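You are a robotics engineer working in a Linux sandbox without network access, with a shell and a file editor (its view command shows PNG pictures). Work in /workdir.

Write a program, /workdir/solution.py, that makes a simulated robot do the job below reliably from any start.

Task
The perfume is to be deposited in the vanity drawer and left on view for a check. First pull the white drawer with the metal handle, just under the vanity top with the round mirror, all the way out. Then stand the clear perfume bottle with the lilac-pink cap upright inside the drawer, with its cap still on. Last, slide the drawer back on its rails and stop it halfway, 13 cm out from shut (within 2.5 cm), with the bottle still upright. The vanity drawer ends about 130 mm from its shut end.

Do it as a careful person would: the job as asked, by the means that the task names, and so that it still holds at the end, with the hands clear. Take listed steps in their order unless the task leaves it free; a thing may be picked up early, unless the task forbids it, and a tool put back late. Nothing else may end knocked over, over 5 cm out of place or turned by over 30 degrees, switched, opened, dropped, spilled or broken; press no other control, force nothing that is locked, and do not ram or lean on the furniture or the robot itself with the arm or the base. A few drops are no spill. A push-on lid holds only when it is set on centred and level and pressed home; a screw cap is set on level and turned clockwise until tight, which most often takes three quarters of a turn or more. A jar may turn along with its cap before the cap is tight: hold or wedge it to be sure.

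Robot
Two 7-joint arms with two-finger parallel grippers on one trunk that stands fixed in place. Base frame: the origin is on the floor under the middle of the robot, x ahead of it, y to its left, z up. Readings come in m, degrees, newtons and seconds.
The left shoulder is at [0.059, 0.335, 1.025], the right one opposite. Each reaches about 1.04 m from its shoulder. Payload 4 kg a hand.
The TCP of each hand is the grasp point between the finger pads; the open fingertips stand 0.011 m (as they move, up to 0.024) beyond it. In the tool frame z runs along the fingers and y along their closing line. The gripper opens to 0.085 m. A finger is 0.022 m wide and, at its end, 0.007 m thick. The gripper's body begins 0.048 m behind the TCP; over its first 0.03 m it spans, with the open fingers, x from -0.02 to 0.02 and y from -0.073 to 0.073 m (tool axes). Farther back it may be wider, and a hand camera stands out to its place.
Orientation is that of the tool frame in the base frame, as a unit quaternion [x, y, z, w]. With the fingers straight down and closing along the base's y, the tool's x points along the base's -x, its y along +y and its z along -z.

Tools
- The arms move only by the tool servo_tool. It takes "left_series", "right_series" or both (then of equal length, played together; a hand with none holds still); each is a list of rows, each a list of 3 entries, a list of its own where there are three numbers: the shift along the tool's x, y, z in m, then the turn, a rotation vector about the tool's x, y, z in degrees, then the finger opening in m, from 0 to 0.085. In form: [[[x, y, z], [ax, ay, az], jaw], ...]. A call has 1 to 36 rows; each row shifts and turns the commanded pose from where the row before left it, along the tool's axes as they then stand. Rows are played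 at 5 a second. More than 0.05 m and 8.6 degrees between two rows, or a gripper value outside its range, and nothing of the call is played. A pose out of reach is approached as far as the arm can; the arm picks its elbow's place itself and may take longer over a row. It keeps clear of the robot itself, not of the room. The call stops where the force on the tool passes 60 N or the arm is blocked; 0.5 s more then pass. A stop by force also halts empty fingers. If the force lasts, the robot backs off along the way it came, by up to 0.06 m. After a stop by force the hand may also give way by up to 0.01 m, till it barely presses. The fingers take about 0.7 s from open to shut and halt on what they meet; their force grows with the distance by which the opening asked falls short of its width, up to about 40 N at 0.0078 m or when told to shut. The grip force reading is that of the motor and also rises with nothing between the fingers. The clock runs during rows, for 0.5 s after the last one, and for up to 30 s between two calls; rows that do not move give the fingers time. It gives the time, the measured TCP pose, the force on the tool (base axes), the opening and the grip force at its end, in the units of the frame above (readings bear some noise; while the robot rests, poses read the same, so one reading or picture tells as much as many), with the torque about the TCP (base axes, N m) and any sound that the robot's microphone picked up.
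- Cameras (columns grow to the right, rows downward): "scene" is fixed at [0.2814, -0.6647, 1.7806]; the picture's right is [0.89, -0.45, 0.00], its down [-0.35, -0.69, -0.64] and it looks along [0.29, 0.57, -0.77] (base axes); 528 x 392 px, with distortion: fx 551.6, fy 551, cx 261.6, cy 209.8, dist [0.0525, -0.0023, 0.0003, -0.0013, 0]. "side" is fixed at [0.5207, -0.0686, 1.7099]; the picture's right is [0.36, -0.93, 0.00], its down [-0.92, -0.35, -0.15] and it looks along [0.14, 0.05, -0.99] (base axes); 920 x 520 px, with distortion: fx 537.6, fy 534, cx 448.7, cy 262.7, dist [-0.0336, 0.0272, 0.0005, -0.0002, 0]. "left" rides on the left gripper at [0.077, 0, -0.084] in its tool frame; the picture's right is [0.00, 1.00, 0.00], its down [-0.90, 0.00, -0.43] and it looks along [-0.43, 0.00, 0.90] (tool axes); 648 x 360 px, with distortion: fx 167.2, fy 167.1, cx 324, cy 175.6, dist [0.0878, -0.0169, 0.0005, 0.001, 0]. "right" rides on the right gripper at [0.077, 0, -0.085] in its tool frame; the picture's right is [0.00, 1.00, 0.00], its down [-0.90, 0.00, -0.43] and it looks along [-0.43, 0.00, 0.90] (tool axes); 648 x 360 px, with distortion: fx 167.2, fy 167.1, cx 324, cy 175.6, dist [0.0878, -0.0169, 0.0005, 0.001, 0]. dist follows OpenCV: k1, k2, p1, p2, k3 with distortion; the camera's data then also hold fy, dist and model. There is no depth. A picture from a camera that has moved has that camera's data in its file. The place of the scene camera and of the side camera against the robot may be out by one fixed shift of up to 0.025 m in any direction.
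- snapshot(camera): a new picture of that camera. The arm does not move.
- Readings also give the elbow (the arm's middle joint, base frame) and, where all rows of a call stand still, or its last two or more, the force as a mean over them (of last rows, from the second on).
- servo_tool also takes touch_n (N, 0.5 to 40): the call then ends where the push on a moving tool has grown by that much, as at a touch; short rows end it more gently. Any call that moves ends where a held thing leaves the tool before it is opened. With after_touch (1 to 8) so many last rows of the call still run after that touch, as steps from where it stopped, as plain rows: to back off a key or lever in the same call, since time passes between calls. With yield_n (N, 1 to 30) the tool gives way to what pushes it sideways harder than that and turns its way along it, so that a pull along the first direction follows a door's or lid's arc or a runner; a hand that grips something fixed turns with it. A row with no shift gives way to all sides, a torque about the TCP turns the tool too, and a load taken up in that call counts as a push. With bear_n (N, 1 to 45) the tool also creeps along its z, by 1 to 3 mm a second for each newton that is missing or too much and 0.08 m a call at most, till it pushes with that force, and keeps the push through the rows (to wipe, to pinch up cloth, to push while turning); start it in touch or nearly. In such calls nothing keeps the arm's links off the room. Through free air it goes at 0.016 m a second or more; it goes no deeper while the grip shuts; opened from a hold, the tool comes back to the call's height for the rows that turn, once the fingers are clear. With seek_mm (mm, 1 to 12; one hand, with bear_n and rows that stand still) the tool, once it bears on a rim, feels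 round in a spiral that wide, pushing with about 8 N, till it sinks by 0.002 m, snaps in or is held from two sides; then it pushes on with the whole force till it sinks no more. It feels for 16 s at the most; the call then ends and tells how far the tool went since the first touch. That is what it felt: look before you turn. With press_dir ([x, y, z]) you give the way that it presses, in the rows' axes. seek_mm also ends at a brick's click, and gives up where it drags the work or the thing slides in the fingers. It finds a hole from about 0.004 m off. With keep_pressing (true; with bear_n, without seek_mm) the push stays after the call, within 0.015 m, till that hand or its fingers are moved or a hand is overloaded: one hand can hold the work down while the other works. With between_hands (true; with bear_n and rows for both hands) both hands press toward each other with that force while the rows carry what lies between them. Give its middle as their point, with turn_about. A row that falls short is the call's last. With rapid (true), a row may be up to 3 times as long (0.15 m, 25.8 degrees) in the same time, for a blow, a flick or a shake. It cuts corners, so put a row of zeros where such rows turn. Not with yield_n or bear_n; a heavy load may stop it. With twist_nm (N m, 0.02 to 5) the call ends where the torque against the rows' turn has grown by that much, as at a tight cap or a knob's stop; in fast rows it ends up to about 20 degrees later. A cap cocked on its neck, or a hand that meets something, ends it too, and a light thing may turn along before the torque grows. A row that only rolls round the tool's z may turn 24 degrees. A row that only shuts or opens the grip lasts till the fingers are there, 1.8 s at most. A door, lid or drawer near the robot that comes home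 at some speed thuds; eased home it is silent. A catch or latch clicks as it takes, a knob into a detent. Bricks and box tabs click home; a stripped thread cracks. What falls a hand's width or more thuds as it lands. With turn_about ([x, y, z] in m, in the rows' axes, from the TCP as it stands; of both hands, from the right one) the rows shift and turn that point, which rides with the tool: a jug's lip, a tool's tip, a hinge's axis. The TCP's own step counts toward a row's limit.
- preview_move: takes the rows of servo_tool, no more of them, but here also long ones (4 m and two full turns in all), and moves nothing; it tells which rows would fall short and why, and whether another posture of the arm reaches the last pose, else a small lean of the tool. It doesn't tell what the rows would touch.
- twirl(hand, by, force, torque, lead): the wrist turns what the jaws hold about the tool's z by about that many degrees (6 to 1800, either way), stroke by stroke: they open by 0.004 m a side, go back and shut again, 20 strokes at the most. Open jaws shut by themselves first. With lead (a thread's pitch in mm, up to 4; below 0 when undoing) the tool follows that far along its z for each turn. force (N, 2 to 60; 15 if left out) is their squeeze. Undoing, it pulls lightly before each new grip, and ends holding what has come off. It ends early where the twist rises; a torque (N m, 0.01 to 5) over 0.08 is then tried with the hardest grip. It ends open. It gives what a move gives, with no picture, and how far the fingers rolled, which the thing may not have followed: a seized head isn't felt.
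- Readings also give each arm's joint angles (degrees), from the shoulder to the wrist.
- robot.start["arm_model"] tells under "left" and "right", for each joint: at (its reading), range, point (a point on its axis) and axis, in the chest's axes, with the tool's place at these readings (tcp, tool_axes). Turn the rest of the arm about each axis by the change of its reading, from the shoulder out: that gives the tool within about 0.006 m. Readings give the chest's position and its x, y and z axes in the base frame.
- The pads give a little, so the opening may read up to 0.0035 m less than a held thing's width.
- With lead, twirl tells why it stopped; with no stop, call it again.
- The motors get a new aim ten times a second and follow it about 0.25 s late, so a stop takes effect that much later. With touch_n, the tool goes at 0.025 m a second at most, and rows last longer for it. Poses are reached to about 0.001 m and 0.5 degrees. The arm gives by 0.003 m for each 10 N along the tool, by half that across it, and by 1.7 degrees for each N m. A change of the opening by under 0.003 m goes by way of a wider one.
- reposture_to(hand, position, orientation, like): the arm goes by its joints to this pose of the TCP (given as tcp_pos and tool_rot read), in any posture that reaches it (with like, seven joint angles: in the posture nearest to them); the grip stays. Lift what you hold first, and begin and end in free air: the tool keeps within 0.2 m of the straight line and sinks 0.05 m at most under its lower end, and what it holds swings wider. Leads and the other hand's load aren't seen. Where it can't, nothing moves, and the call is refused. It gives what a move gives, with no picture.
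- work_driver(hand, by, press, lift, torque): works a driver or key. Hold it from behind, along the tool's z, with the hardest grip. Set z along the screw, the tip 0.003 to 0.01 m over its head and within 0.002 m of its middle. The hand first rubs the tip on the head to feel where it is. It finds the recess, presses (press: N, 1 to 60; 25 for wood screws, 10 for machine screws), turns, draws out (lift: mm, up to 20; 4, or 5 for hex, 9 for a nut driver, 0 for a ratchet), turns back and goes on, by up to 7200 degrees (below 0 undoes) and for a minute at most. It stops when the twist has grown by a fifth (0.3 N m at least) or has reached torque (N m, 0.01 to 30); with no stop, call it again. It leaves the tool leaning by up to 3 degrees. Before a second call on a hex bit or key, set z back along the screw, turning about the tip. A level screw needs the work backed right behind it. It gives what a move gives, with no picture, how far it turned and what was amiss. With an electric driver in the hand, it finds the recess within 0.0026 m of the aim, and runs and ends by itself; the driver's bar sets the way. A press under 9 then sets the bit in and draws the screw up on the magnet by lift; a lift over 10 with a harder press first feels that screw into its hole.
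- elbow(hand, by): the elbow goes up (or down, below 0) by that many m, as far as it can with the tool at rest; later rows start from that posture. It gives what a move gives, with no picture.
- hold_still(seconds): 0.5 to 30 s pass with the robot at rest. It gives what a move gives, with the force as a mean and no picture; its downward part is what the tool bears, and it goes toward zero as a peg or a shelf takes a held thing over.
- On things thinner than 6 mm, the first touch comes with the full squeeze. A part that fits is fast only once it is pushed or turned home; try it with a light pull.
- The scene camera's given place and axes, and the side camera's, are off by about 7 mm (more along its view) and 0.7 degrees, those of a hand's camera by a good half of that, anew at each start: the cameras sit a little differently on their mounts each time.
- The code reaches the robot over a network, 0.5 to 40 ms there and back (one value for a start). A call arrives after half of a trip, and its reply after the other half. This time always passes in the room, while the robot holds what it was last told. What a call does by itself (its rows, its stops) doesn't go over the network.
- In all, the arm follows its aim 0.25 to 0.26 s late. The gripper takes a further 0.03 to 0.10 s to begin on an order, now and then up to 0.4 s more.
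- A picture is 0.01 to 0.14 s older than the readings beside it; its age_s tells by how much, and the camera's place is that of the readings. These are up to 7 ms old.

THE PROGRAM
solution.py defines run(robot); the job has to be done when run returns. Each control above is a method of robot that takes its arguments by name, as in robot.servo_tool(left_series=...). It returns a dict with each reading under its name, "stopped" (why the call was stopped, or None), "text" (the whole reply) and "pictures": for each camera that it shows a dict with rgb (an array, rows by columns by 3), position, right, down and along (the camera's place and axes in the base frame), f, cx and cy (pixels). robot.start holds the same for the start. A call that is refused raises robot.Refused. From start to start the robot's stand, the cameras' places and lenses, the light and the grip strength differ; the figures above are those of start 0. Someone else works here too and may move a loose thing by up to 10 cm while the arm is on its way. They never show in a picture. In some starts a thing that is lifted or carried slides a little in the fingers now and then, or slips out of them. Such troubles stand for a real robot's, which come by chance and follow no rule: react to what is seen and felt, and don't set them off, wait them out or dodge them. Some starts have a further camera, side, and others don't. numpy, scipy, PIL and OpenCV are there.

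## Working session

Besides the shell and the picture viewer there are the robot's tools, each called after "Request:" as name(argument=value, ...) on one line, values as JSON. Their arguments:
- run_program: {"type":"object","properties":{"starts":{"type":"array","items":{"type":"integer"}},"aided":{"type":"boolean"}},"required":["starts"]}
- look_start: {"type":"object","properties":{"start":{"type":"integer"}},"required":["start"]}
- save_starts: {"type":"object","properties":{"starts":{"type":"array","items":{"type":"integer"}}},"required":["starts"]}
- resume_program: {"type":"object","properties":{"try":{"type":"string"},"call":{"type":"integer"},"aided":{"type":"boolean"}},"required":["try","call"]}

Start 0 reads:
t: 0.0
left_tcp_pos: [0.5106, 0.1868, 0.9897]
left_tool_rot: [-0.001, 1.0, 0.0, 0.0]
left_contact_force: [-1.4, -0.3, -0.3]
left_wrist_torque: [-0.01, -0.01, 0.0]
left_opening: 0.0852
left_grasp_force: 0.0
left_joint angles: [-13.6, 34.4, -53.0, 83.8, 27.8, 75.5, 138.6]
left_elbow: [0.2858, 0.3934, 1.3745]
right_tcp_pos: [0.4818, -0.2519, 1.0244]
right_tool_rot: [0.0, 1.0, 0.0, 0.001]
right_contact_force: [-0.5, 0.0, 0.5]
right_wrist_torque: [0.02, 0.01, 0.01]
right_opening: 0.0848
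right_grasp_force: 0.1
right_joint angles: [-33.3, 36.7, -75.9, 87.8, 35.7, 83.4, 135.9]
right_elbow: [0.259, -0.4729, 1.3662]
chest position: [-0.0, 0.0, 1.0248]
chest axes: [[1.0, 0.0004, 0.0], [-0.0004, 1.0, 0.0], [0.0, 0.0, 1.0]]
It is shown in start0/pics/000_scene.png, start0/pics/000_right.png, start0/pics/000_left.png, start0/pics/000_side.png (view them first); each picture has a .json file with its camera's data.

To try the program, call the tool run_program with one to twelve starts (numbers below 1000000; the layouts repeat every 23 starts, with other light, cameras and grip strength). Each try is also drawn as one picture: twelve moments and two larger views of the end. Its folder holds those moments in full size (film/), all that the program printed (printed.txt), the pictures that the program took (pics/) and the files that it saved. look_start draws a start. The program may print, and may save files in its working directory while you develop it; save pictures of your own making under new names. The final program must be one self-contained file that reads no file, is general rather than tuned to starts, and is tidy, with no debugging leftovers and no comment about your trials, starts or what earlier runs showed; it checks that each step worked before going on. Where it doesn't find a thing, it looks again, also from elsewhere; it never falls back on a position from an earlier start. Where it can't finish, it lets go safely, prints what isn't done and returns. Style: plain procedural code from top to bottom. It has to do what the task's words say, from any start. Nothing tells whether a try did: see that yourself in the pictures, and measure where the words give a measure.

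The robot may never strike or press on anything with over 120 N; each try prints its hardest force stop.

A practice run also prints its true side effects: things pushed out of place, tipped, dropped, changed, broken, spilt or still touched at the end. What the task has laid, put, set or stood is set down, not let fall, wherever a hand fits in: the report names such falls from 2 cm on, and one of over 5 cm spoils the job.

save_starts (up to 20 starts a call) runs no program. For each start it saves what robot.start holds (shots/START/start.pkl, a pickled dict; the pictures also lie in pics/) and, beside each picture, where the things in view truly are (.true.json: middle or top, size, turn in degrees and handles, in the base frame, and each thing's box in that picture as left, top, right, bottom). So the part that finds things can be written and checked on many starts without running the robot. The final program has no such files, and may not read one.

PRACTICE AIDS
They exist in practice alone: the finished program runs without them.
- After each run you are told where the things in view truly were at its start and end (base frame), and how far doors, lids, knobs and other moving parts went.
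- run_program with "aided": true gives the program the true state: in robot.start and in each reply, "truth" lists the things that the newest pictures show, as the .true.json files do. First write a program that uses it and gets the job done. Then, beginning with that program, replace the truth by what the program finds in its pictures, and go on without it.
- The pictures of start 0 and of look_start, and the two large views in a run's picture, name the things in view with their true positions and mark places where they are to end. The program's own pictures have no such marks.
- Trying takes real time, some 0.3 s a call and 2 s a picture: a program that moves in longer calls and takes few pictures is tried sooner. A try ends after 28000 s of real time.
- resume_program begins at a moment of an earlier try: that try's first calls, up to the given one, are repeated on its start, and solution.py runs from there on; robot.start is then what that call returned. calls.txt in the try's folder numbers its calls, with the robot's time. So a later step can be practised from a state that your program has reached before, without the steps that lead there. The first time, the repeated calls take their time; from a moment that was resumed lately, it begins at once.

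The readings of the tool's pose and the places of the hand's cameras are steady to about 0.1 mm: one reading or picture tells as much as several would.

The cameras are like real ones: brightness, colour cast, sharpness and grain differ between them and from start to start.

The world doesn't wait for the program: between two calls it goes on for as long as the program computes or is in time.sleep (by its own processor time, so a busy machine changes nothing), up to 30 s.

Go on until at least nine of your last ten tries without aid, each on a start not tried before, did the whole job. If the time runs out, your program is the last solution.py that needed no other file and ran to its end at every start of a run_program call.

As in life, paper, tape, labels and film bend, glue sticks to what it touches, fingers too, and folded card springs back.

```bash
cd /workdir; ls -laR . | head -50; cat start0/pics/*.json; nproc; python3 -c "import cv2, numpy, scipy; print(cv2.__version__, numpy.__version__, scipy.__version__)"
```

```text
.:
total 16
drwxr-xr-x  4 agent agent 4096 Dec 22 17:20 .
drwxr-xr-x 22 root  root  4096 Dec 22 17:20 ..
drwxr-xr-x  2 agent agent 4096 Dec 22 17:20 pics
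drwxr-xr-x  3 agent agent 4096 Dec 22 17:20 start0

./pics:
total 8
drwxr-xr-x 2 agent agent 4096 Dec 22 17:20 .
drwxr-xr-x 4 agent agent 4096 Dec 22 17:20 ..

./start0:
total 12
drwxr-xr-x 3 agent agent 4096 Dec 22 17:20 .
drwxr-xr-x 4 agent agent 4096 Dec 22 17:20 ..
drwxr-xr-x 2 agent agent 4096 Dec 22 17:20 pics

./start0/pics:
total 1404
drwxr-xr-x 2 agent agent   4096 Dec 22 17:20 .
drwxr-xr-x 3 agent agent   4096 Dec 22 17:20 ..
-rw-r--r-- 1 agent agent    272 Jan  1  1970 000_left.json
-rw-r--r-- 1 agent agent 288667 Jan  1  1970 000_left.png
-rw-r--r-- 1 agent agent    270 Jan  1  1970 000_right.json
-rw-r--r-- 1 agent agent 296429 Jan  1  1970 000_right.png
-rw-r--r-- 1 agent agent    278 Jan  1  1970 000_scene.json
-rw-r--r-- 1 agent agent 242749 Jan  1  1970 000_scene.png
-rw-r--r-- 1 agent agent    277 Jan  1  1970 000_side.json
-rw-r--r-- 1 agent agent 574333 Jan  1  1970 000_side.png
{"position": [0.4343, 0.1873, 1.0742], "right": [-0.0019, 1.0, 0.0001], "down": [0.9023, 0.0016, 0.4311], "along": [0.4311, 0.0009, -0.9023], "f": 167.2, "cx": 324.0, "cy": 175.6, "fy": 167.1, "dist": [0.0878, -0.0169, 0.0005, 0.001, 0], "model": "radial", "age_s": 0.118}{"position": [0.4046, -0.2525, 1.109], "right": [-0.0008, 1.0, 0.0011], "down": [0.902, 0.0003, 0.4316], "along": [0.4316, 0.0013, -0.902], "f": 167.2, "cx": 324.0, "cy": 175.6, "fy": 167.1, "dist": [0.0878, -0.0169, 0.0005, 0.001, 0], "model": "radial", "age_s": 0.125}{"position": [0.2814, -0.6647, 1.7806], "right": [0.8906, -0.4547, 0.0], "down": [-0.3499, -0.6854, -0.6386], "along": [0.2904, 0.5688, -0.7695], "f": 551.6, "cx": 261.6, "cy": 209.8, "fy": 551.0, "dist": [0.0525, -0.0023, 0.0003, -0.0013, 0], "model": "radial", "age_s": 0.116}{"position": [0.5207, -0.0686, 1.7099], "right": [0.3592, -0.9333, 0.0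], "down": [-0.9225, -0.355, -0.1513], "along": [0.1412, 0.0543, -0.9885], "f": 537.6, "cx": 448.7, "cy": 262.7, "fy": 534.0, "dist": [-0.0336, 0.0272, 0.0005, -0.0002, 0], "model": "radial", "age_s": 0.135}2
4.12.0 2.3.5 1.16.1
```

View /workdir/start0/pics/000_scene.png

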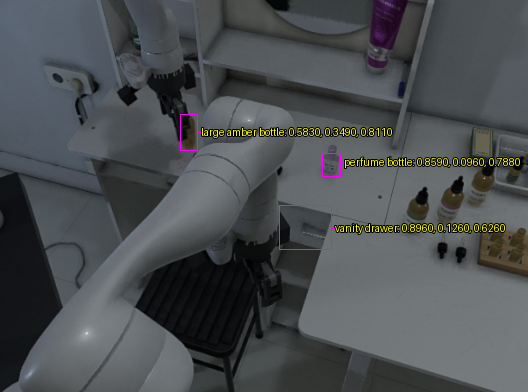

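View /workdir/start0/pics/000_side.png

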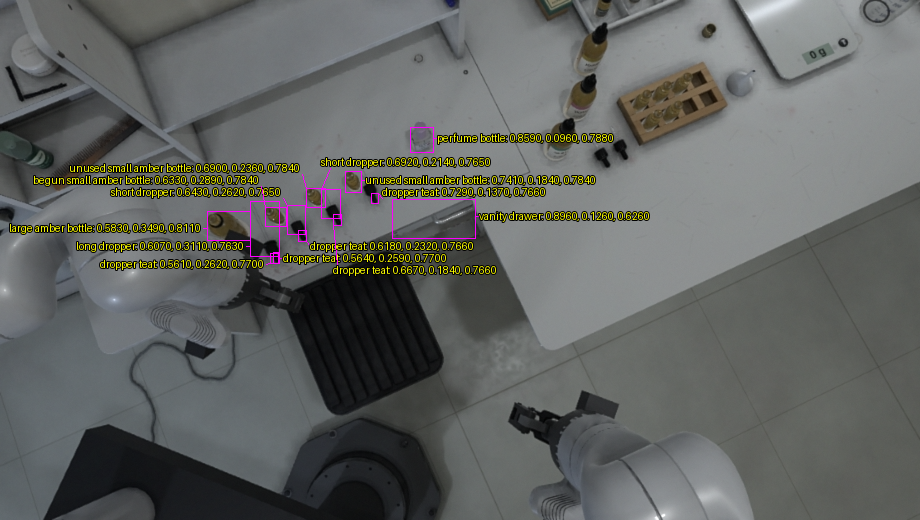

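View /workdir/start0/pics/000_left.png

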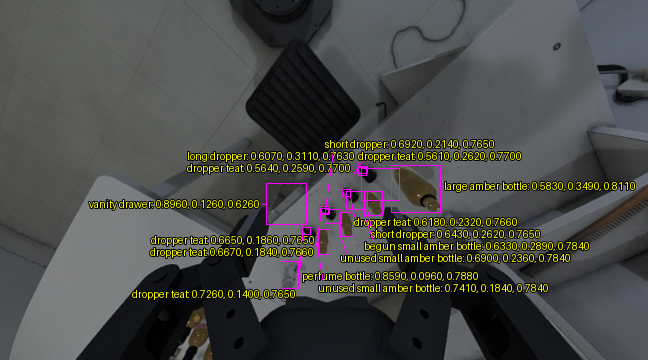

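View /workdir/start0/pics/000_right.png

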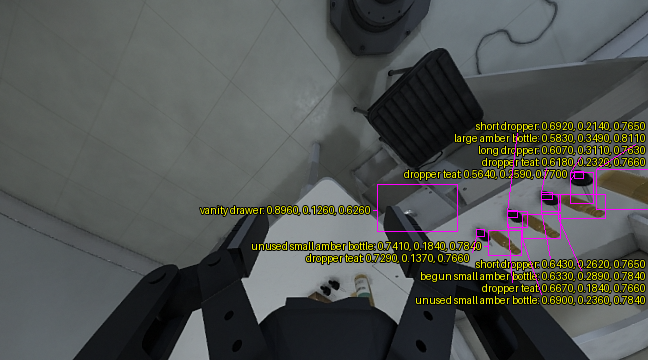

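Request:
save_starts(starts=[0,1,2,3,4,5,6,7,8,9,10,11,12,13,14,15,16,17,18,19])

```text
shots/0: start.pkl, pics/000_scene.true.json, pics/000_right.true.json, pics/000_left.true.json, pics/000_side.true.json
shots/1: start.pkl, pics/000_scene.true.json, pics/000_right.true.json, pics/000_left.true.json, pics/000_side.true.json
shots/2: start.pkl, pics/000_scene.true.json, pics/000_right.true.json, pics/000_left.true.json, pics/000_side.true.json
shots/3: start.pkl, pics/000_scene.true.json, pics/000_right.true.json, pics/000_left.true.json, pics/000_side.true.json
shots/4: start.pkl, pics/000_scene.true.json, pics/000_right.true.json, pics/000_left.true.json, pics/000_side.true.json
shots/5: start.pkl, pics/000_scene.true.json, pics/000_right.true.json, pics/000_left.true.json, pics/000_side.true.json
shots/6: start.pkl, pics/000_scene.true.json, pics/000_right.true.json, pics/000_left.true.json, pics/000_side.true.json
shots/7: start.pkl, pics/000_scene.true.json, pics/000_right.true.json, pics/000_left.true.json, pics/000_side.true.json
shots/8: start.pkl, pics/000_scene.true.json, pics/000_right.true.json, pics/000_left.true.json, pics/000_side.true.json
shots/9: start.pkl, pics/000_scene.true.json, pics/000_right.true.json, pics/000_left.true.json, pics/000_side.true.json
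shots/10: start.pkl, pics/000_scene.true.json, pics/000_right.true.json, pics/000_left.true.json, pics/000_side.true.json
shots/11: start.pkl, pics/000_scene.true.json, pics/000_right.true.json, pics/000_left.true.json, pics/000_side.true.json
shots/12: start.pkl, pics/000_scene.true.json, pics/000_right.true.json, pics/000_left.true.json, pics/000_side.true.json
shots/13: start.pkl, pics/000_scene.true.json, pics/000_right.true.json, pics/000_left.true.json, pics/000_side.true.json
shots/14: start.pkl, pics/000_scene.true.json, pics/000_right.true.json, pics/000_left.true.json, pics/000_side.true.json
shots/15: start.pkl, pics/000_scene.true.json, pics/000_right.true.json, pics/000_left.true.json, pics/000_side.true.json
shots/16: start.pkl, pics/000_scene.true.json, pics/000_right.true.json, pics/000_left.true.json, pics/000_side.true.json
shots/17: start.pkl, pics/000_scene.true.json, pics/000_right.true.json, pics/000_left.true.json, pics/000_side.true.json
shots/18: start.pkl, pics/000_scene.true.json, pics/000_right.true.json, pics/000_left.true.json, pics/000_side.true.json
shots/19: start.pkl, pics/000_scene.true.json, pics/000_right.true.json, pics/000_left.true.json, pics/000_side.true.json
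```

```bash
cd /workdir; ls shots/0 shots/0/pics; cat shots/0/pics/000_side.true.json; python3 -c "
import pickle
d=pickle.load(open('shots/0/start.pkl','rb'))
for k,v in d.items():
    if k=='pictures':
        for c,p in v.items(): print(c,{a:(b if a!='rgb' else b.shape) for a,b in p.items()})
    else: print(k,v)
"
```

```text
shots/0:
pics
start.pkl

shots/0/pics:
000_left.json
000_left.png
000_left.true.json
000_right.json
000_right.png
000_right.true.json
000_scene.json
000_scene.png
000_scene.true.json
000_side.json
000_side.png
000_side.true.json
{"time_s": 0.0, "things": [{"name": "vanity drawer", "centre": [0.896, 0.126, 0.626], "handles": [[0.779, -0.005, 0.655]], "moves": "slides", "axis": [-0.71, -0.71, 0.0], "now": 0.0, "shut_open": [0.0, 0.26], "box": [392, 199, 475, 238]}, {"name": "perfume bottle", "centre": [0.859, 0.096, 0.788], "size": [0.038, 0.027, 0.066], "yaw": -45.0, "tilt": 0, "foot_top_z": [0.755, 0.821], "box": [410, 127, 433, 152]}, {"name": "dropper teat", "centre": [0.564, 0.259, 0.77], "handles": [[0.567, 0.257, 0.77]], "moves": "slides", "axis": [-0.75, 0.66, 0.0], "now": -0.0, "shut_open": [0.0, 0.002], "box": [273, 252, 279, 263]}, {"name": "dropper teat", "centre": [0.561, 0.262, 0.77], "handles": [[0.559, 0.264, 0.77]], "moves": "slides", "axis": [0.75, -0.66, 0.0], "now": -0.0, "shut_open": [0.0, 0.002], "box": [270, 253, 278, 263]}, {"name": "dropper teat", "centre": [0.618, 0.232, 0.766], "handles": [[0.62, 0.23, 0.768]], "moves": "slides", "axis": [-0.67, 0.6, -0.43], "now": -0.0, "shut_open": [0.0, 0.002], "box": [298, 230, 306, 241]}, {"name": "long dropper", "centre": [0.607, 0.311, 0.763], "size": [0.024, 0.024, 0.112], "yaw": -42.0, "tilt": 84, "foot_top_z": [0.745, 0.781], "box": [250, 201, 279, 256]}, {"name": "large amber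 bottle", "centre": [0.583, 0.349, 0.811], "size": [0.044, 0.044, 0.112], "yaw": -45.0, "tilt": 0, "foot_top_z": [0.755, 0.867], "box": [207, 211, 250, 240]}, {"name": "short dropper", "centre": [0.643, 0.262, 0.765], "size": [0.021, 0.021, 0.056], "yaw": -42.0, "tilt": 90, "foot_top_z": [0.751, 0.779], "box": [287, 205, 305, 234]}, {"name": "begun small amber bottle", "centre": [0.633, 0.289, 0.784], "size": [0.025, 0.025, 0.058], "yaw": -45.0, "tilt": 0, "foot_top_z": [0.755, 0.813], "box": [265, 207, 286, 226]}, {"name": "dropper teat", "centre": [0.665, 0.186, 0.765], "handles": [[0.663, 0.188, 0.763]], "moves": "slides", "axis": [0.68, -0.6, 0.43], "now": -0.0, "shut_open": [0.0, 0.002]}, {"name": "dropper teat", "centre": [0.667, 0.184, 0.766], "handles": [[0.669, 0.182, 0.768]], "moves": "slides", "axis": [-0.68, 0.6, -0.43], "now": -0.0, "shut_open": [0.0, 0.002], "box": [333, 214, 341, 225]}, {"name": "unused small amber bottle", "centre": [0.69, 0.236, 0.784], "size": [0.025, 0.025, 0.058], "yaw": 5.0, "tilt": 0, "foot_top_z": [0.755, 0.813], "box": [306, 188, 325, 207]}, {"name": "short dropper", "centre": [0.692, 0.214, 0.765], "size": [0.021, 0.021, 0.056], "yaw": -41.0, "tilt": 90, "foot_top_z": [0.751, 0.779], "box": [321, 189, 340, 218]}, {"name": "unused small amber bottle", "centre": [0.741, 0.184, 0.784], "size": [0.025, 0.025, 0.058], "yaw": 55.0, "tilt": 0, "foot_top_z": [0.755, 0.813], "box": [345, 171, 361, 192]}, {"name": "dropper teat", "centre": [0.726, 0.14, 0.765], "handles": [[0.724, 0.142, 0.763]], "moves": "slides", "axis": [0.63, -0.65, 0.43], "now": -0.0, "shut_open": [0.0, 0.002]}, {"name": "dropper teat", "centre": [0.729, 0.137, 0.766], "handles": [[0.73, 0.135, 0.768]], "moves": "slides", "axis": [-0.63, 0.65, -0.43], "now": -0.0, "shut_open":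 [0.0, 0.002], "box": [371, 193, 378, 203]}]}stopped None
text t: 0.0
left_tcp_pos: [0.5106, 0.1868, 0.9897]
left_tool_rot: [-0.001, 1.0, 0.0, 0.0]
left_contact_force: [-1.4, -0.3, -0.3]
left_wrist_torque: [-0.01, -0.01, 0.0]
left_opening: 0.0852
left_grasp_force: 0.0
left_joint angles: [-13.6, 34.4, -53.0, 83.8, 27.8, 75.5, 138.6]
left_elbow: [0.2858, 0.3934, 1.3745]
right_tcp_pos: [0.4818, -0.2519, 1.0244]
right_tool_rot: [0.0, 1.0, 0.0, 0.001]
right_contact_force: [-0.5, 0.0, 0.5]
right_wrist_torque: [0.02, 0.01, 0.01]
right_opening: 0.0848
right_grasp_force: 0.1
right_joint angles: [-33.3, 36.7, -75.9, 87.8, 35.7, 83.4, 135.9]
right_elbow: [0.259, -0.4729, 1.3662]
chest position: [-0.0, 0.0, 1.0248]
chest axes: [[1.0, 0.0004, 0.0], [-0.0004, 1.0, 0.0], [0.0, 0.0, 1.0]]
t 0.0
left_tcp_pos [0.5106, 0.1868, 0.9897]
left_tool_rot [-0.001, 1.0, 0.0, 0.0]
left_contact_force [-1.4, -0.3, -0.3]
left_wrist_torque [-0.01, -0.01, 0.0]
left_opening 0.0852
left_grasp_force 0.0
left_joint angles [-13.6, 34.4, -53.0, 83.8, 27.8, 75.5, 138.6]
left_elbow [0.2858, 0.3934, 1.3745]
right_tcp_pos [0.4818, -0.2519, 1.0244]
right_tool_rot [0.0, 1.0, 0.0, 0.001]
right_contact_force [-0.5, 0.0, 0.5]
right_wrist_torque [0.02, 0.01, 0.01]
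right_opening 0.0848
right_grasp_force 0.1
right_joint angles [-33.3, 36.7, -75.9, 87.8, 35.7, 83.4, 135.9]
right_elbow [0.259, -0.4729, 1.3662]
chest position [-0.0, 0.0, 1.0248]
chest axes [[1.0, 0.0004, 0.0], [-0.0004, 1.0, 0.0], [0.0, 0.0, 1.0]]
scene {'position': array([ 0.2814, -0.6647,  1.7806]), 'right': array([ 0.8906, -0.4547,  0.    ]), 'down': array([-0.3499, -0.6854, -0.6386]), 'along': array([ 0.2904,  0.5688, -0.7695]), 'f': 551.6, 'cx': 261.6, 'cy': 209.8, 'fy': 551.0, 'dist': array([ 0.0525, -0.0023,  0.0003, -0.0013,  0.    ]), 'model': 'radial', 'age_s': 0.116, 'rgb': (392, 528, 3)}
right {'position': array([ 0.4046, -0.2525,  1.109 ]), 'right': array([-8.0e-04,  1.0e+00,  1.1e-03]), 'down': array([9.020e-01, 3.000e-04, 4.316e-01]), 'along': array([ 0.4316,  0.0013, -0.902 ]), 'f': 167.2, 'cx': 324.0, 'cy': 175.6, 'fy': 167.1, 'dist': array([ 0.0878, -0.0169,  0.0005,  0.001 ,  0.    ]), 'model': 'radial', 'age_s': 0.125, 'rgb': (360, 648, 3)}
left {'position': array([0.4343, 0.1873, 1.0742]), 'right': array([-1.9e-03,  1.0e+00,  1.0e-04]), 'down': array([0.9023, 0.0016, 0.4311]), 'along': array([ 4.311e-01,  9.000e-04, -9.023e-01]), 'f': 167.2, 'cx': 324.0, 'cy': 175.6, 'fy': 167.1, 'dist': array([ 0.0878, -0.0169,  0.0005,  0.001 ,  0.    ]), 'model': 'radial', 'age_s': 0.118, 'rgb': (360, 648, 3)}
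side {'position': array([ 0.5207, -0.0686,  1.7099]), 'right': array([ 0.3592, -0.9333,  0.    ]), 'down': array([-0.9225, -0.355 , -0.1513]), 'along': array([ 0.1412,  0.0543, -0.9885]), 'f': 537.6, 'cx': 448.7, 'cy': 262.7, 'fy': 534.0, 'dist': array([-0.0336,  0.0272,  0.0005, -0.0002,  0.    ]), 'model': 'radial', 'age_s': 0.135, 'rgb': (520, 920, 3)}
arm_model {'left': {'at': [-13.64, 34.44, -52.97, 83.78, 27.81, 75.52, 138.56], 'range': [[-175.0, 175.0], [-126.0, 126.0], [-175.0, 175.0], [2.0, 145.0], [-175.0, 175.0], [-117.0, 117.0], [-175.0, 175.0]], 'point': [[0.06, 0.33, -0.1284], [0.0587, 0.3352, 0.0], [0.1729, 0.3695, 0.1735], [0.2853, 0.3928, 0.3499], [0.4336, 0.2546, 0.3008], [0.5104, 0.1867, 0.2744], [0.5104, 0.1865, 0.1069]], 'axis': [[0.0, 0.0, -1.0], [-0.2358, 0.9718, 0.0], [0.5497, 0.1334, 0.8247], [0.4978, 0.7405, -0.4515], [0.7265, -0.6404, -0.2492], [0.6613, 0.7501, 0.0003], [0.0008, -0.0003, -1.0]], 'slides': [False, False, False, False, False, False, False], 'tcp': [0.5106, 0.1864, -0.0351], 'tool_axes': [[-1.0, -0.0007, -0.0008], [-0.0007, 1.0, -0.0003], [0.0008, -0.0003, -1.0]]}, 'right': {'at': [-33.3, 36.67, -75.92, 87.79, 35.69, 83.36, 135.93], 'range': [[-175.0, 175.0], [-126.0, 126.0], [-175.0, 175.0], [2.0, 145.0], [-175.0, 175.0], [-117.0, 117.0], [-175.0, 175.0]], 'point': [[0.06, -0.33, -0.1284], [0.0571, -0.3345, 0.0], [0.1586, -0.4088, 0.1687], [0.2603, -0.4738, 0.3412], [0.4058, -0.3258, 0.3211], [0.4814, -0.2526, 0.309], [0.4815, -0.2523, 0.1415]], 'axis': [[0.0, 0.0, 1.0], [0.549, 0.8358, 0.0], [-0.4991, 0.3279, -0.8021], [-0.5168, 0.6304, 0.5792], [-0.7143, -0.6905, 0.1142], [-0.6951, 0.719, -0.0004], [-0.0013, -0.0006, 1.0]], 'slides': [False, False, False, False, False, False, False], 'tcp': [0.4817, -0.2522, -0.0005], 'tool_axes':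 [[-1.0, 0.0006, -0.0013], [0.0006, 1.0, 0.0006], [0.0013, 0.0006, -1.0]]}}
```

Request:
save_starts(starts=[20,21,22,23,24,25,26,27,28,29,30,31,32,33,34,35,36,37,38,39])

```text
shots/20: start.pkl, pics/000_scene.true.json, pics/000_right.true.json, pics/000_left.true.json, pics/000_side.true.json
shots/21: start.pkl, pics/000_scene.true.json, pics/000_right.true.json, pics/000_left.true.json, pics/000_side.true.json
shots/22: start.pkl, pics/000_scene.true.json, pics/000_right.true.json, pics/000_left.true.json, pics/000_side.true.json
shots/23: start.pkl, pics/000_scene.true.json, pics/000_right.true.json, pics/000_left.true.json, pics/000_side.true.json
shots/24: start.pkl, pics/000_scene.true.json, pics/000_right.true.json, pics/000_left.true.json, pics/000_side.true.json
shots/25: start.pkl, pics/000_scene.true.json, pics/000_right.true.json, pics/000_left.true.json, pics/000_side.true.json
shots/26: start.pkl, pics/000_scene.true.json, pics/000_right.true.json, pics/000_left.true.json, pics/000_side.true.json
shots/27: start.pkl, pics/000_scene.true.json, pics/000_right.true.json, pics/000_left.true.json, pics/000_side.true.json
shots/28: start.pkl, pics/000_scene.true.json, pics/000_right.true.json, pics/000_left.true.json, pics/000_side.true.json
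shots/29: start.pkl, pics/000_scene.true.json, pics/000_right.true.json, pics/000_left.true.json, pics/000_side.true.json
shots/30: start.pkl, pics/000_scene.true.json, pics/000_right.true.json, pics/000_left.true.json, pics/000_side.true.json
shots/31: start.pkl, pics/000_scene.true.json, pics/000_right.true.json, pics/000_left.true.json, pics/000_side.true.json
shots/32: start.pkl, pics/000_scene.true.json, pics/000_right.true.json, pics/000_left.true.json, pics/000_side.true.json
shots/33: start.pkl, pics/000_scene.true.json, pics/000_right.true.json, pics/000_left.true.json, pics/000_side.true.json
shots/34: start.pkl, pics/000_scene.true.json, pics/000_right.true.json, pics/000_left.true.json, pics/000_side.true.json
shots/35: start.pkl, pics/000_scene.true.json, pics/000_right.true.json, pics/000_left.true.json, pics/000_side.true.json
shots/36: start.pkl, pics/000_scene.true.json, pics/000_right.true.json, pics/000_left.true.json, pics/000_side.true.json
shots/37: start.pkl, pics/000_scene.true.json, pics/000_right.true.json, pics/000_left.true.json, pics/000_side.true.json
shots/38: start.pkl, pics/000_scene.true.json, pics/000_right.true.json, pics/000_left.true.json, pics/000_side.true.json
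shots/39: start.pkl, pics/000_scene.true.json, pics/000_right.true.json, pics/000_left.true.json, pics/000_side.true.json
```

```bash
cd /workdir; mkdir -p dev; cat > dev/summ.py <<'E'
import pickle,json,glob,numpy as np
for s in range(40):
    d=pickle.load(open(f'shots/{s}/start.pkl','rb'))
    th={}
    for f in glob.glob(f'shots/{s}/pics/*.true.json'):
        for t in json.load(open(f))['things']: th[t['name']]=t
    dr=th.get('vanity drawer'); pb=th.get('perfume bottle')
    ax=np.array(dr['axis']); h=np.array(dr['handles'][0]); u=np.array([-ax[1],ax[0],0])
    rel=np.array(pb['centre'])-h
    print(s,list(d['pictures'].keys())[3:],'h',h,'ang %.0f'%np.degrees(np.arctan2(ax[1],ax[0])),'now',dr['now'],'pb',pb['centre'],pb['size'],pb['yaw'],'rel %.3f %.3f'%(rel@ax,rel@u), 'L',d['left_tcp_pos'],'R',d['right_tcp_pos'])
print(th.keys())
E
python3 dev/summ.py
```

```text
0 ['side'] h [ 0.779 -0.005  0.655] ang -135 now 0.0 pb [0.859, 0.096, 0.788] [0.038, 0.027, 0.066] -45.0 rel -0.129 -0.015 L [0.5106, 0.1868, 0.9897] R [0.4818, -0.2519, 1.0244]
1 ['side'] h [0.779 0.065 0.655] ang -135 now 0.0 pb [0.859, 0.167, 0.788] [0.038, 0.027, 0.066] -45.0 rel -0.129 -0.016 L [0.5484, 0.3036, 0.9639] R [0.4925, -0.2295, 0.9769]
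2 ['side'] h [0.744 0.101 0.655] ang -135 now 0.0 pb [0.824, 0.202, 0.788] [0.038, 0.027, 0.066] -45.0 rel -0.129 -0.015 L [0.5196, 0.3509, 1.0383] R [0.5286, -0.1272, 0.9699]
3 ['side'] h [ 0.779 -0.005  0.655] ang -135 now 0.0 pb [0.859, 0.096, 0.788] [0.038, 0.027, 0.066] -45.0 rel -0.129 -0.015 L [0.5099, 0.1881, 0.9946] R [0.5842, -0.2282, 0.9449]
4 ['side'] h [0.779 0.065 0.655] ang -135 now 0.0 pb [0.859, 0.167, 0.788] [0.038, 0.027, 0.066] -45.0 rel -0.129 -0.016 L [0.5651, 0.309, 0.9598] R [0.4965, -0.2205, 1.0016]
5 ['side'] h [0.744 0.1   0.655] ang -135 now 0.0 pb [0.824, 0.202, 0.788] [0.038, 0.027, 0.066] -45.0 rel -0.129 -0.016 L [0.5787, 0.2787, 0.9512] R [0.5156, -0.1716, 0.945]
6 ['side'] h [ 0.779 -0.006  0.655] ang -135 now 0.0 pb [0.859, 0.095, 0.788] [0.038, 0.027, 0.066] -45.0 rel -0.129 -0.015 L [0.5046, 0.2014, 0.9777] R [0.5217, -0.2864, 1.0246]
7 ['side'] h [0.779 0.065 0.655] ang -135 now 0.0 pb [0.859, 0.167, 0.788] [0.038, 0.027, 0.066] -45.0 rel -0.129 -0.016 L [0.4896, 0.2361, 1.0287] R [0.5201, -0.1573, 1.0244]
8 ['side'] h [0.744 0.101 0.655] ang -135 now 0.0 pb [0.824, 0.202, 0.788] [0.038, 0.027, 0.066] -45.0 rel -0.129 -0.015 L [0.4883, 0.3157, 0.9967] R [0.5151, -0.1737, 0.9552]
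9 ['side'] h [ 0.779 -0.005  0.655] ang -135 now 0.0 pb [0.859, 0.096, 0.788] [0.038, 0.027, 0.066] -45.0 rel -0.129 -0.015 L [0.5103, 0.1869, 1.033] R [0.4668, -0.2787, 1.013]
10 ['side'] h [0.779 0.065 0.655] ang -135 now 0.0 pb [0.859, 0.167, 0.788] [0.038, 0.027, 0.066] -45.0 rel -0.129 -0.016 L [0.5536, 0.2949, 0.9351] R [0.5043, -0.2024, 0.9668]
11 ['side'] h [0.744 0.101 0.655] ang -135 now 0.0 pb [0.824, 0.202, 0.788] [0.038, 0.027, 0.066] -45.0 rel -0.129 -0.015 L [0.556, 0.3732, 0.9945] R [0.5153, -0.1725, 0.975]
12 ['side'] h [ 0.779 -0.005  0.655] ang -135 now 0.0 pb [0.859, 0.096, 0.788] [0.038, 0.027, 0.066] -45.0 rel -0.129 -0.015 L [0.5173, 0.1664, 0.9637] R [0.4886, -0.2384, 1.0174]
13 ['side'] h [0.779 0.065 0.655] ang -135 now 0.0 pb [0.859, 0.167, 0.788] [0.038, 0.027, 0.066] -45.0 rel -0.129 -0.016 L [0.5568, 0.2885, 0.941] R [0.5241, -0.1436, 1.025]
14 ['side'] h [0.744 0.101 0.655] ang -135 now 0.0 pb [0.824, 0.202, 0.788] [0.038, 0.027, 0.066] -45.0 rel -0.129 -0.015 L [0.5731, 0.3199, 0.9498] R [0.5138, -0.177, 1.0384]
15 ['side'] h [0.779 0.065 0.655] ang -135 now 0.0 pb [0.859, 0.167, 0.788] [0.038, 0.027, 0.066] -45.0 rel -0.129 -0.016 L [0.5109, 0.185, 0.9883] R [0.5148, -0.1739, 0.9933]
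16 ['side'] h [0.744 0.101 0.655] ang -135 now 0.0 pb [0.824, 0.202, 0.788] [0.038, 0.027, 0.066] -45.0 rel -0.129 -0.015 L [0.4803, 0.2542, 1.0416] R [0.5039, -0.2041, 1.0252]
17 ['side'] h [0.744 0.101 0.655] ang -135 now 0.0 pb [0.824, 0.202, 0.788] [0.038, 0.027, 0.066] -45.0 rel -0.129 -0.015 L [0.5665, 0.2692, 0.9608] R [0.5206, -0.1555, 1.015]
18 ['side'] h [0.744 0.101 0.655] ang -135 now 0.0 pb [0.824, 0.202, 0.788] [0.038, 0.027, 0.066] -45.0 rel -0.129 -0.015 L [0.5793, 0.3657, 0.9356] R [0.5119, -0.1819, 0.9874]
19 ['side'] h [0.744 0.101 0.655] ang -135 now 0.0 pb [0.824, 0.202, 0.788] [0.038, 0.027, 0.066] -45.0 rel -0.129 -0.015 L [0.5438, 0.3119, 0.9948] R [0.5211, -0.1537, 0.9815]
20 ['side'] h [0.744 0.101 0.655] ang -135 now 0.0 pb [0.824, 0.202, 0.788] [0.038, 0.027, 0.066] -45.0 rel -0.129 -0.015 L [0.468, 0.2769, 1.0319] R [0.5267, -0.134, 0.9523]
21 ['side'] h [0.744 0.101 0.655] ang -135 now 0.0 pb [0.824, 0.202, 0.788] [0.038, 0.027, 0.066] -45.0 rel -0.129 -0.015 L [0.5478, 0.3056, 0.9425] R [0.532, -0.1117, 0.9504]
22 ['side'] h [0.744 0.101 0.655] ang -135 now 0.0 pb [0.824, 0.202, 0.788] [0.038, 0.027, 0.066] -45.0 rel -0.129 -0.015 L [0.5015, 0.2102, 1.0136] R [0.5285, -0.1266, 0.941]
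23 ['side'] h [ 0.779 -0.005  0.655] ang -135 now 0.0 pb [0.859, 0.096, 0.788] [0.038, 0.027, 0.066] -45.0 rel -0.129 -0.015 L [0.5812, 0.2346, 0.9573] R [0.4875, -0.2403, 1.0062]
24 ['side'] h [0.779 0.065 0.655] ang -135 now 0.0 pb [0.859, 0.167, 0.788] [0.038, 0.027, 0.066] -45.0 rel -0.129 -0.016 L [0.4742, 0.2661, 1.0337] R [0.5661, -0.2696, 0.9631]
25 ['side'] h [0.744 0.101 0.655] ang -135 now 0.0 pb [0.824, 0.202, 0.788] [0.038, 0.027, 0.066] -45.0 rel -0.129 -0.015 L [0.5464, 0.3386, 0.9466] R [0.5221, -0.1502, 1.0306]
26 ['side'] h [ 0.779 -0.005  0.655] ang -135 now 0.0 pb [0.859, 0.096, 0.788] [0.038, 0.027, 0.066] -45.0 rel -0.129 -0.015 L [0.5195, 0.1602, 0.9807] R [0.4814, -0.2526, 1.0449]
27 ['side'] h [0.779 0.065 0.655] ang -135 now 0.0 pb [0.859, 0.167, 0.788] [0.038, 0.027, 0.066] -45.0 rel -0.129 -0.016 L [0.573, 0.2544, 0.9367] R [0.506, -0.1981, 0.9727]
28 ['side'] h [0.744 0.101 0.655] ang -135 now 0.0 pb [0.824, 0.202, 0.788] [0.038, 0.027, 0.066] -45.0 rel -0.129 -0.015 L [0.4878, 0.24, 0.9846] R [0.5934, -0.2166, 0.9487]
29 ['side'] h [ 0.779 -0.005  0.655] ang -135 now 0.0 pb [0.859, 0.096, 0.788] [0.038, 0.027, 0.066] -45.0 rel -0.129 -0.015 L [0.5907, 0.2111, 0.9497] R [0.4747, -0.2653, 1.0187]
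30 ['side'] h [0.779 0.065 0.655] ang -135 now 0.0 pb [0.859, 0.167, 0.788] [0.038, 0.027, 0.066] -45.0 rel -0.129 -0.016 L [0.5745, 0.2515, 0.955] R [0.5253, -0.1391, 0.9948]
31 ['side'] h [0.744 0.1   0.655] ang -135 now 0.0 pb [0.824, 0.202, 0.788] [0.038, 0.027, 0.066] -45.0 rel -0.129 -0.016 L [0.4785, 0.2573, 1.0409] R [0.4991, -0.2142, 0.9724]
32 ['side'] h [ 0.779 -0.005  0.655] ang -135 now 0.0 pb [0.859, 0.096, 0.788] [0.038, 0.027, 0.066] -45.0 rel -0.129 -0.015 L [0.5299, 0.2507, 0.9534] R [0.5189, -0.3013, 0.9697]
33 ['side'] h [0.779 0.065 0.655] ang -135 now 0.0 pb [0.859, 0.167, 0.788] [0.038, 0.027, 0.066] -45.0 rel -0.129 -0.016 L [0.4858, 0.2434, 1.0304] R [0.5709, -0.2594, 0.9675]
34 ['side'] h [0.744 0.101 0.655] ang -135 now 0.0 pb [0.824, 0.202, 0.788] [0.038, 0.027, 0.066] -45.0 rel -0.129 -0.015 L [0.494, 0.2266, 0.9762] R [0.5288, -0.1247, 0.9566]
35 ['side'] h [ 0.779 -0.006  0.655] ang -135 now 0.0 pb [0.859, 0.095, 0.788] [0.038, 0.027, 0.066] -45.0 rel -0.129 -0.015 L [0.5815, 0.2345, 0.9379] R [0.5023, -0.2071, 0.9624]
36 ['side'] h [0.779 0.065 0.655] ang -135 now 0.0 pb [0.859, 0.167, 0.788] [0.038, 0.027, 0.066] -45.0 rel -0.129 -0.016 L [0.502, 0.2848, 0.9729] R [0.5052, -0.2008, 0.996]
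37 ['side'] h [0.744 0.101 0.655] ang -135 now 0.0 pb [0.824, 0.202, 0.788] [0.038, 0.027, 0.066] -45.0 rel -0.129 -0.015 L [0.5016, 0.2089, 1.0162] R [0.4472, -0.1067, 1.0448]
38 ['side'] h [0.779 0.065 0.655] ang -135 now 0.0 pb [0.859, 0.166, 0.788] [0.038, 0.027, 0.066] -45.0 rel -0.129 -0.015 L [0.5587, 0.2846, 0.9629] R [0.5246, -0.1417, 1.0149]
39 ['side'] h [0.744 0.101 0.655] ang -135 now 0.0 pb [0.824, 0.202, 0.788] [0.038, 0.027, 0.066] -45.0 rel -0.129 -0.015 L [0.4744, 0.2653, 1.025] R [0.5041, -0.2026, 0.9853]
dict_keys(['vanity drawer', 'perfume bottle', 'dropper teat', 'long dropper', 'short dropper', 'large amber bottle', 'begun small amber bottle', 'unused small amber bottle'])
```

```bash
cd /workdir; cat > dev/mont.py <<'E'
import pickle,sys,numpy as np,cv2
cam=sys.argv[1]; ss=[int(a) for a in sys.argv[3:]]; cols=3
ims=[]
for s in ss:
    d=pickle.load(open(f'shots/{s}/start.pkl','rb'))
    im=d['pictures'][cam]['rgb'][:,:,::-1].copy()
    im=cv2.resize(im,(640,int(640*im.shape[0]/im.shape[1])))
    cv2.putText(im,str(s),(5,20),0,0.7,(0,255,255),2)
    ims.append(im)
H=max(i.shape[0] for i in ims)
ims=[np.pad(i,((0,H-i.shape[0]),(0,0),(0,0))) for i in ims]
while len(ims)%cols: ims.append(ims[0]*0)
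cv2.imwrite(sys.argv[2],np.vstack([np.hstack(ims[i:i+cols]) for i in range(0,len(ims),cols)]))
E
python3 dev/mont.py scene dev/m1.png 0 1 2 3 4 5 6 7 8; python3 dev/mont.py side dev/m2.png 0 1 2 3 4 5 6 7 8
python3 -c "
import pickle
for s in range(40):
    d=pickle.load(open(f'shots/{s}/start.pkl','rb'))
    print(s,[(c,p['rgb'].shape[:2],p['f'],list(p['position'].round(2)) if c[0]=='s' else '',int(p['rgb'].mean())) for c,p in d['pictures'].items()])
" | sed 's/np.float64//g'
```

```text
0 [('scene', (392, 528), 551.6, [(0.28), (-0.66), (1.78)], 79), ('right', (360, 648), 167.2, '', 82), ('left', (360, 648), 167.2, '', 73), ('side', (520, 920), 537.6, [(0.52), (-0.07), (1.71)], 100)]
1 [('scene', (392, 528), 551.6, [(0.02), (-1.05), (1.82)], 83), ('right', (360, 648), 167.2, '', 71), ('left', (360, 648), 167.2, '', 83), ('side', (520, 920), 679.8, [(0.86), (-0.12), (1.68)], 88)]
2 [('scene', (392, 528), 551.6, [(-0.12), (-1.12), (1.6)], 98), ('right', (360, 648), 167.2, '', 95), ('left', (360, 648), 167.2, '', 93), ('side', (520, 920), 679.8, [(0.32), (0.17), (1.69)], 112)]
3 [('scene', (392, 528), 551.6, [(0.11), (0.56), (1.33)], 72), ('right', (360, 648), 167.2, '', 63), ('left', (360, 648), 167.2, '', 84), ('side', (520, 920), 676.7, [(0.44), (-0.61), (1.4)], 77)]
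4 [('scene', (392, 528), 551.6, [(0.23), (-0.78), (1.6)], 74), ('right', (360, 648), 167.2, '', 69), ('left', (360, 648), 167.2, '', 69), ('side', (520, 920), 679.8, [(0.89), (-0.07), (1.69)], 86)]
5 [('scene', (392, 528), 551.6, [(0.11), (0.66), (1.3)], 85), ('right', (360, 648), 167.2, '', 64), ('left', (360, 648), 167.2, '', 77), ('side', (520, 920), 679.8, [(-0.34), (1.11), (1.69)], 74)]
6 [('scene', (392, 528), 551.6, [(-0.2), (-1.46), (2.1)], 86), ('right', (360, 648), 167.2, '', 67), ('left', (360, 648), 167.2, '', 84), ('side', (520, 920), 679.8, [(0.16), (-0.83), (1.57)], 85)]
7 [('scene', (392, 528), 551.6, [(0.34), (-0.6), (1.29)], 82), ('right', (360, 648), 167.2, '', 78), ('left', (360, 648), 167.2, '', 85), ('side', (520, 920), 679.8, [(0.15), (-1.04), (1.9)], 86)]
8 [('scene', (392, 528), 551.6, [(0.85), (-0.1), (1.68)], 71), ('right', (360, 648), 167.2, '', 104), ('left', (360, 648), 167.2, '', 84), ('side', (520, 920), 679.8, [(0.34), (0.28), (1.69)], 70)]
9 [('scene', (392, 528), 551.6, [(-0.02), (-1.12), (1.77)], 83), ('right', (360, 648), 167.2, '', 80), ('left', (360, 648), 167.2, '', 76), ('side', (520, 920), 669.3, [(0.29), (-0.59), (1.34)], 81)]
10 [('scene', (392, 528), 551.6, [(0.3), (-0.58), (1.29)], 79), ('right', (360, 648), 167.2, '', 72), ('left', (360, 648), 167.2, '', 85), ('side', (520, 920), 679.8, [(0.14), (-0.89), (2.04)], 101)]
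11 [('scene', (392, 528), 551.6, [(-0.06), (-1.08), (1.72)], 69), ('right', (360, 648), 167.2, '', 74), ('left', (360, 648), 167.2, '', 76), ('side', (520, 920), 679.8, [(0.33), (0.11), (1.69)], 96)]
12 [('scene', (392, 528), 551.6, [(-0.08), (-1.01), (1.84)], 74), ('right', (360, 648), 167.2, '', 81), ('left', (360, 648), 167.2, '', 87), ('side', (520, 920), 679.8, [(0.78), (-0.17), (1.69)], 80)]
13 [('scene', (392, 528), 551.5, [(0.38), (-0.56), (1.36)], 80), ('right', (360, 648), 167.2, '', 72), ('left', (360, 648), 167.2, '', 72), ('side', (520, 920), 679.8, [(0.12), (0.68), (1.28)], 79)]
14 [('scene', (392, 528), 551.6, [(0.55), (0.15), (1.72)], 88), ('right', (360, 648), 167.2, '', 75), ('left', (360, 648), 167.2, '', 80), ('side', (520, 920), 679.8, [(0.2), (-0.65), (0.95)], 81)]
15 [('scene', (392, 528), 551.6, [(0.31), (-0.85), (2.12)], 77), ('right', (360, 648), 167.2, '', 73), ('left', (360, 648), 167.2, '', 73), ('side', (520, 920), 674.6, [(0.48), (-0.42), (1.53)], 77)]
16 [('scene', (392, 528), 551.6, [(0.59), (0.19), (1.73)], 86), ('right', (360, 648), 167.2, '', 77), ('left', (360, 648), 167.2, '', 73), ('side', (520, 920), 679.8, [(0.61), (-0.33), (1.99)], 97)]
17 [('scene', (392, 528), 551.6, [(0.5), (-0.38), (1.55)], 108), ('right', (360, 648), 167.2, '', 87), ('left', (360, 648), 167.2, '', 90), ('side', (520, 920), 679.8, [(0.37), (-0.8), (2.16)], 110)]
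18 [('scene', (392, 528), 551.6, [(0.62), (0.05), (2.08)], 99), ('right', (360, 648), 167.2, '', 81), ('left', (360, 648), 167.2, '', 70), ('side', (520, 920), 679.8, [(0.14), (-0.57), (1.11)], 94)]
19 [('scene', (392, 528), 551.6, [(0.55), (-0.4), (1.55)], 90), ('right', (360, 648), 167.2, '', 79), ('left', (360, 648), 167.2, '', 87), ('side', (520, 920), 679.8, [(0.49), (0.19), (1.72)], 83)]
20 [('scene', (392, 528), 551.6, [(0.47), (-0.59), (1.84)], 88), ('right', (360, 648), 167.2, '', 67), ('left', (360, 648), 167.2, '', 73), ('side', (520, 920), 679.8, [(0.05), (0.55), (1.41)], 80)]
21 [('scene', (392, 528), 551.6, [(0.13), (-0.82), (1.46)], 103), ('right', (360, 648), 167.2, '', 81), ('left', (360, 648), 167.2, '', 86), ('side', (520, 920), 679.8, [(0.44), (0.26), (1.7)], 89)]
22 [('scene', (392, 528), 551.6, [(-0.12), (0.78), (1.55)], 103), ('right', (360, 648), 167.2, '', 93), ('left', (360, 648), 167.2, '', 88), ('side', (520, 920), 679.8, [(0.57), (0.18), (1.72)], 124)]
23 [('scene', (392, 528), 538.9, [(0.29), (-0.56), (1.38)], 87), ('right', (360, 648), 167.2, '', 70), ('left', (360, 648), 167.2, '', 89), ('side', (520, 920), 679.8, [(-0.02), (-1.06), (1.84)], 92)]
24 [('scene', (392, 528), 447.1, [(0.3), (-0.33), (1.54)], 96), ('right', (360, 648), 167.2, '', 80), ('left', (360, 648), 167.2, '', 87), ('side', (520, 920), 679.8, [(-0.02), (-0.72), (2.09)], 102)]
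25 [('scene', (392, 528), 551.6, [(0.16), (-0.5), (1.27)], 86), ('right', (360, 648), 167.2, '', 93), ('left', (360, 648), 167.2, '', 93), ('side', (520, 920), 679.8, [(-0.0), (0.62), (1.27)], 104)]
26 [('scene', (392, 528), 551.6, [(0.14), (-0.9), (1.44)], 76), ('right', (360, 648), 167.2, '', 69), ('left', (360, 648), 167.2, '', 84), ('side', (520, 920), 679.8, [(-0.11), (-1.36), (2.25)], 82)]
27 [('scene', (392, 528), 551.6, [(0.53), (-0.46), (1.52)], 111), ('right', (360, 648), 167.2, '', 87), ('left', (360, 648), 167.2, '', 96), ('side', (520, 920), 679.8, [(0.35), (0.02), (2.03)], 101)]
28 [('scene', (392, 528), 551.6, [(0.61), (-0.22), (1.65)], 95), ('right', (360, 648), 167.2, '', 58), ('left', (360, 648), 167.2, '', 81), ('side', (520, 920), 679.8, [(0.17), (0.18), (1.98)], 76)]
29 [('scene', (392, 528), 543.1, [(0.35), (-0.63), (1.33)], 79), ('right', (360, 648), 167.2, '', 66), ('left', (360, 648), 167.2, '', 74), ('side', (520, 920), 679.8, [(0.21), (-0.92), (2.08)], 90)]
30 [('scene', (392, 528), 551.6, [(0.16), (-0.85), (1.46)], 82), ('right', (360, 648), 167.2, '', 83), ('left', (360, 648), 167.2, '', 81), ('side', (520, 920), 679.8, [(0.8), (-0.02), (1.71)], 117)]
31 [('scene', (392, 528), 551.6, [(0.03), (0.65), (1.28)], 110), ('right', (360, 648), 167.2, '', 103), ('left', (360, 648), 167.2, '', 97), ('side', (520, 920), 679.8, [(0.85), (-0.04), (1.69)], 130)]
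32 [('scene', (392, 528), 551.6, [(0.48), (-0.53), (1.5)], 121), ('right', (360, 648), 167.2, '', 90), ('left', (360, 648), 167.2, '', 94), ('side', (520, 920), 679.8, [(0.44), (0.15), (1.71)], 109)]
33 [('scene', (392, 528), 551.6, [(0.46), (0.13), (1.71)], 88), ('right', (360, 648), 167.2, '', 66), ('left', (360, 648), 167.2, '', 76), ('side', (520, 920), 679.8, [(0.89), (-0.13), (2.04)], 87)]
34 [('scene', (392, 528), 551.6, [(0.26), (-0.56), (1.26)], 82), ('right', (360, 648), 167.2, '', 87), ('left', (360, 648), 167.2, '', 73), ('side', (520, 920), 679.8, [(0.74), (-0.1), (1.69)], 86)]
35 [('scene', (392, 528), 551.6, [(0.09), (-0.76), (1.59)], 105), ('right', (360, 648), 167.2, '', 85), ('left', (360, 648), 167.2, '', 86), ('side', (520, 920), 679.8, [(-0.33), (-1.33), (2.14)], 100)]
36 [('scene', (392, 528), 551.6, [(0.16), (0.15), (1.99)], 85), ('right', (360, 648), 167.2, '', 74), ('left', (360, 648), 167.2, '', 78), ('side', (520, 920), 598.0, [(0.69), (0.05), (1.74)], 81)]
37 [('scene', (392, 528), 551.6, [(0.31), (-0.53), (1.34)], 73), ('right', (360, 648), 167.2, '', 71), ('left', (360, 648), 167.2, '', 82), ('side', (520, 920), 628.9, [(0.38), (0.08), (1.68)], 85)]
38 [('scene', (392, 528), 551.6, [(0.36), (-0.64), (1.79)], 87), ('right', (360, 648), 167.2, '', 74), ('left', (360, 648), 167.2, '', 76), ('side', (520, 920), 679.8, [(0.44), (-0.06), (2.05)], 86)]
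39 [('scene', (392, 528), 551.6, [(0.47), (0.29), (1.71)], 92), ('right', (360, 648), 167.2, '', 76), ('left', (360, 648), 167.2, '', 77), ('side', (520, 920), 679.8, [(0.77), (-0.14), (2.05)], 91)]
```

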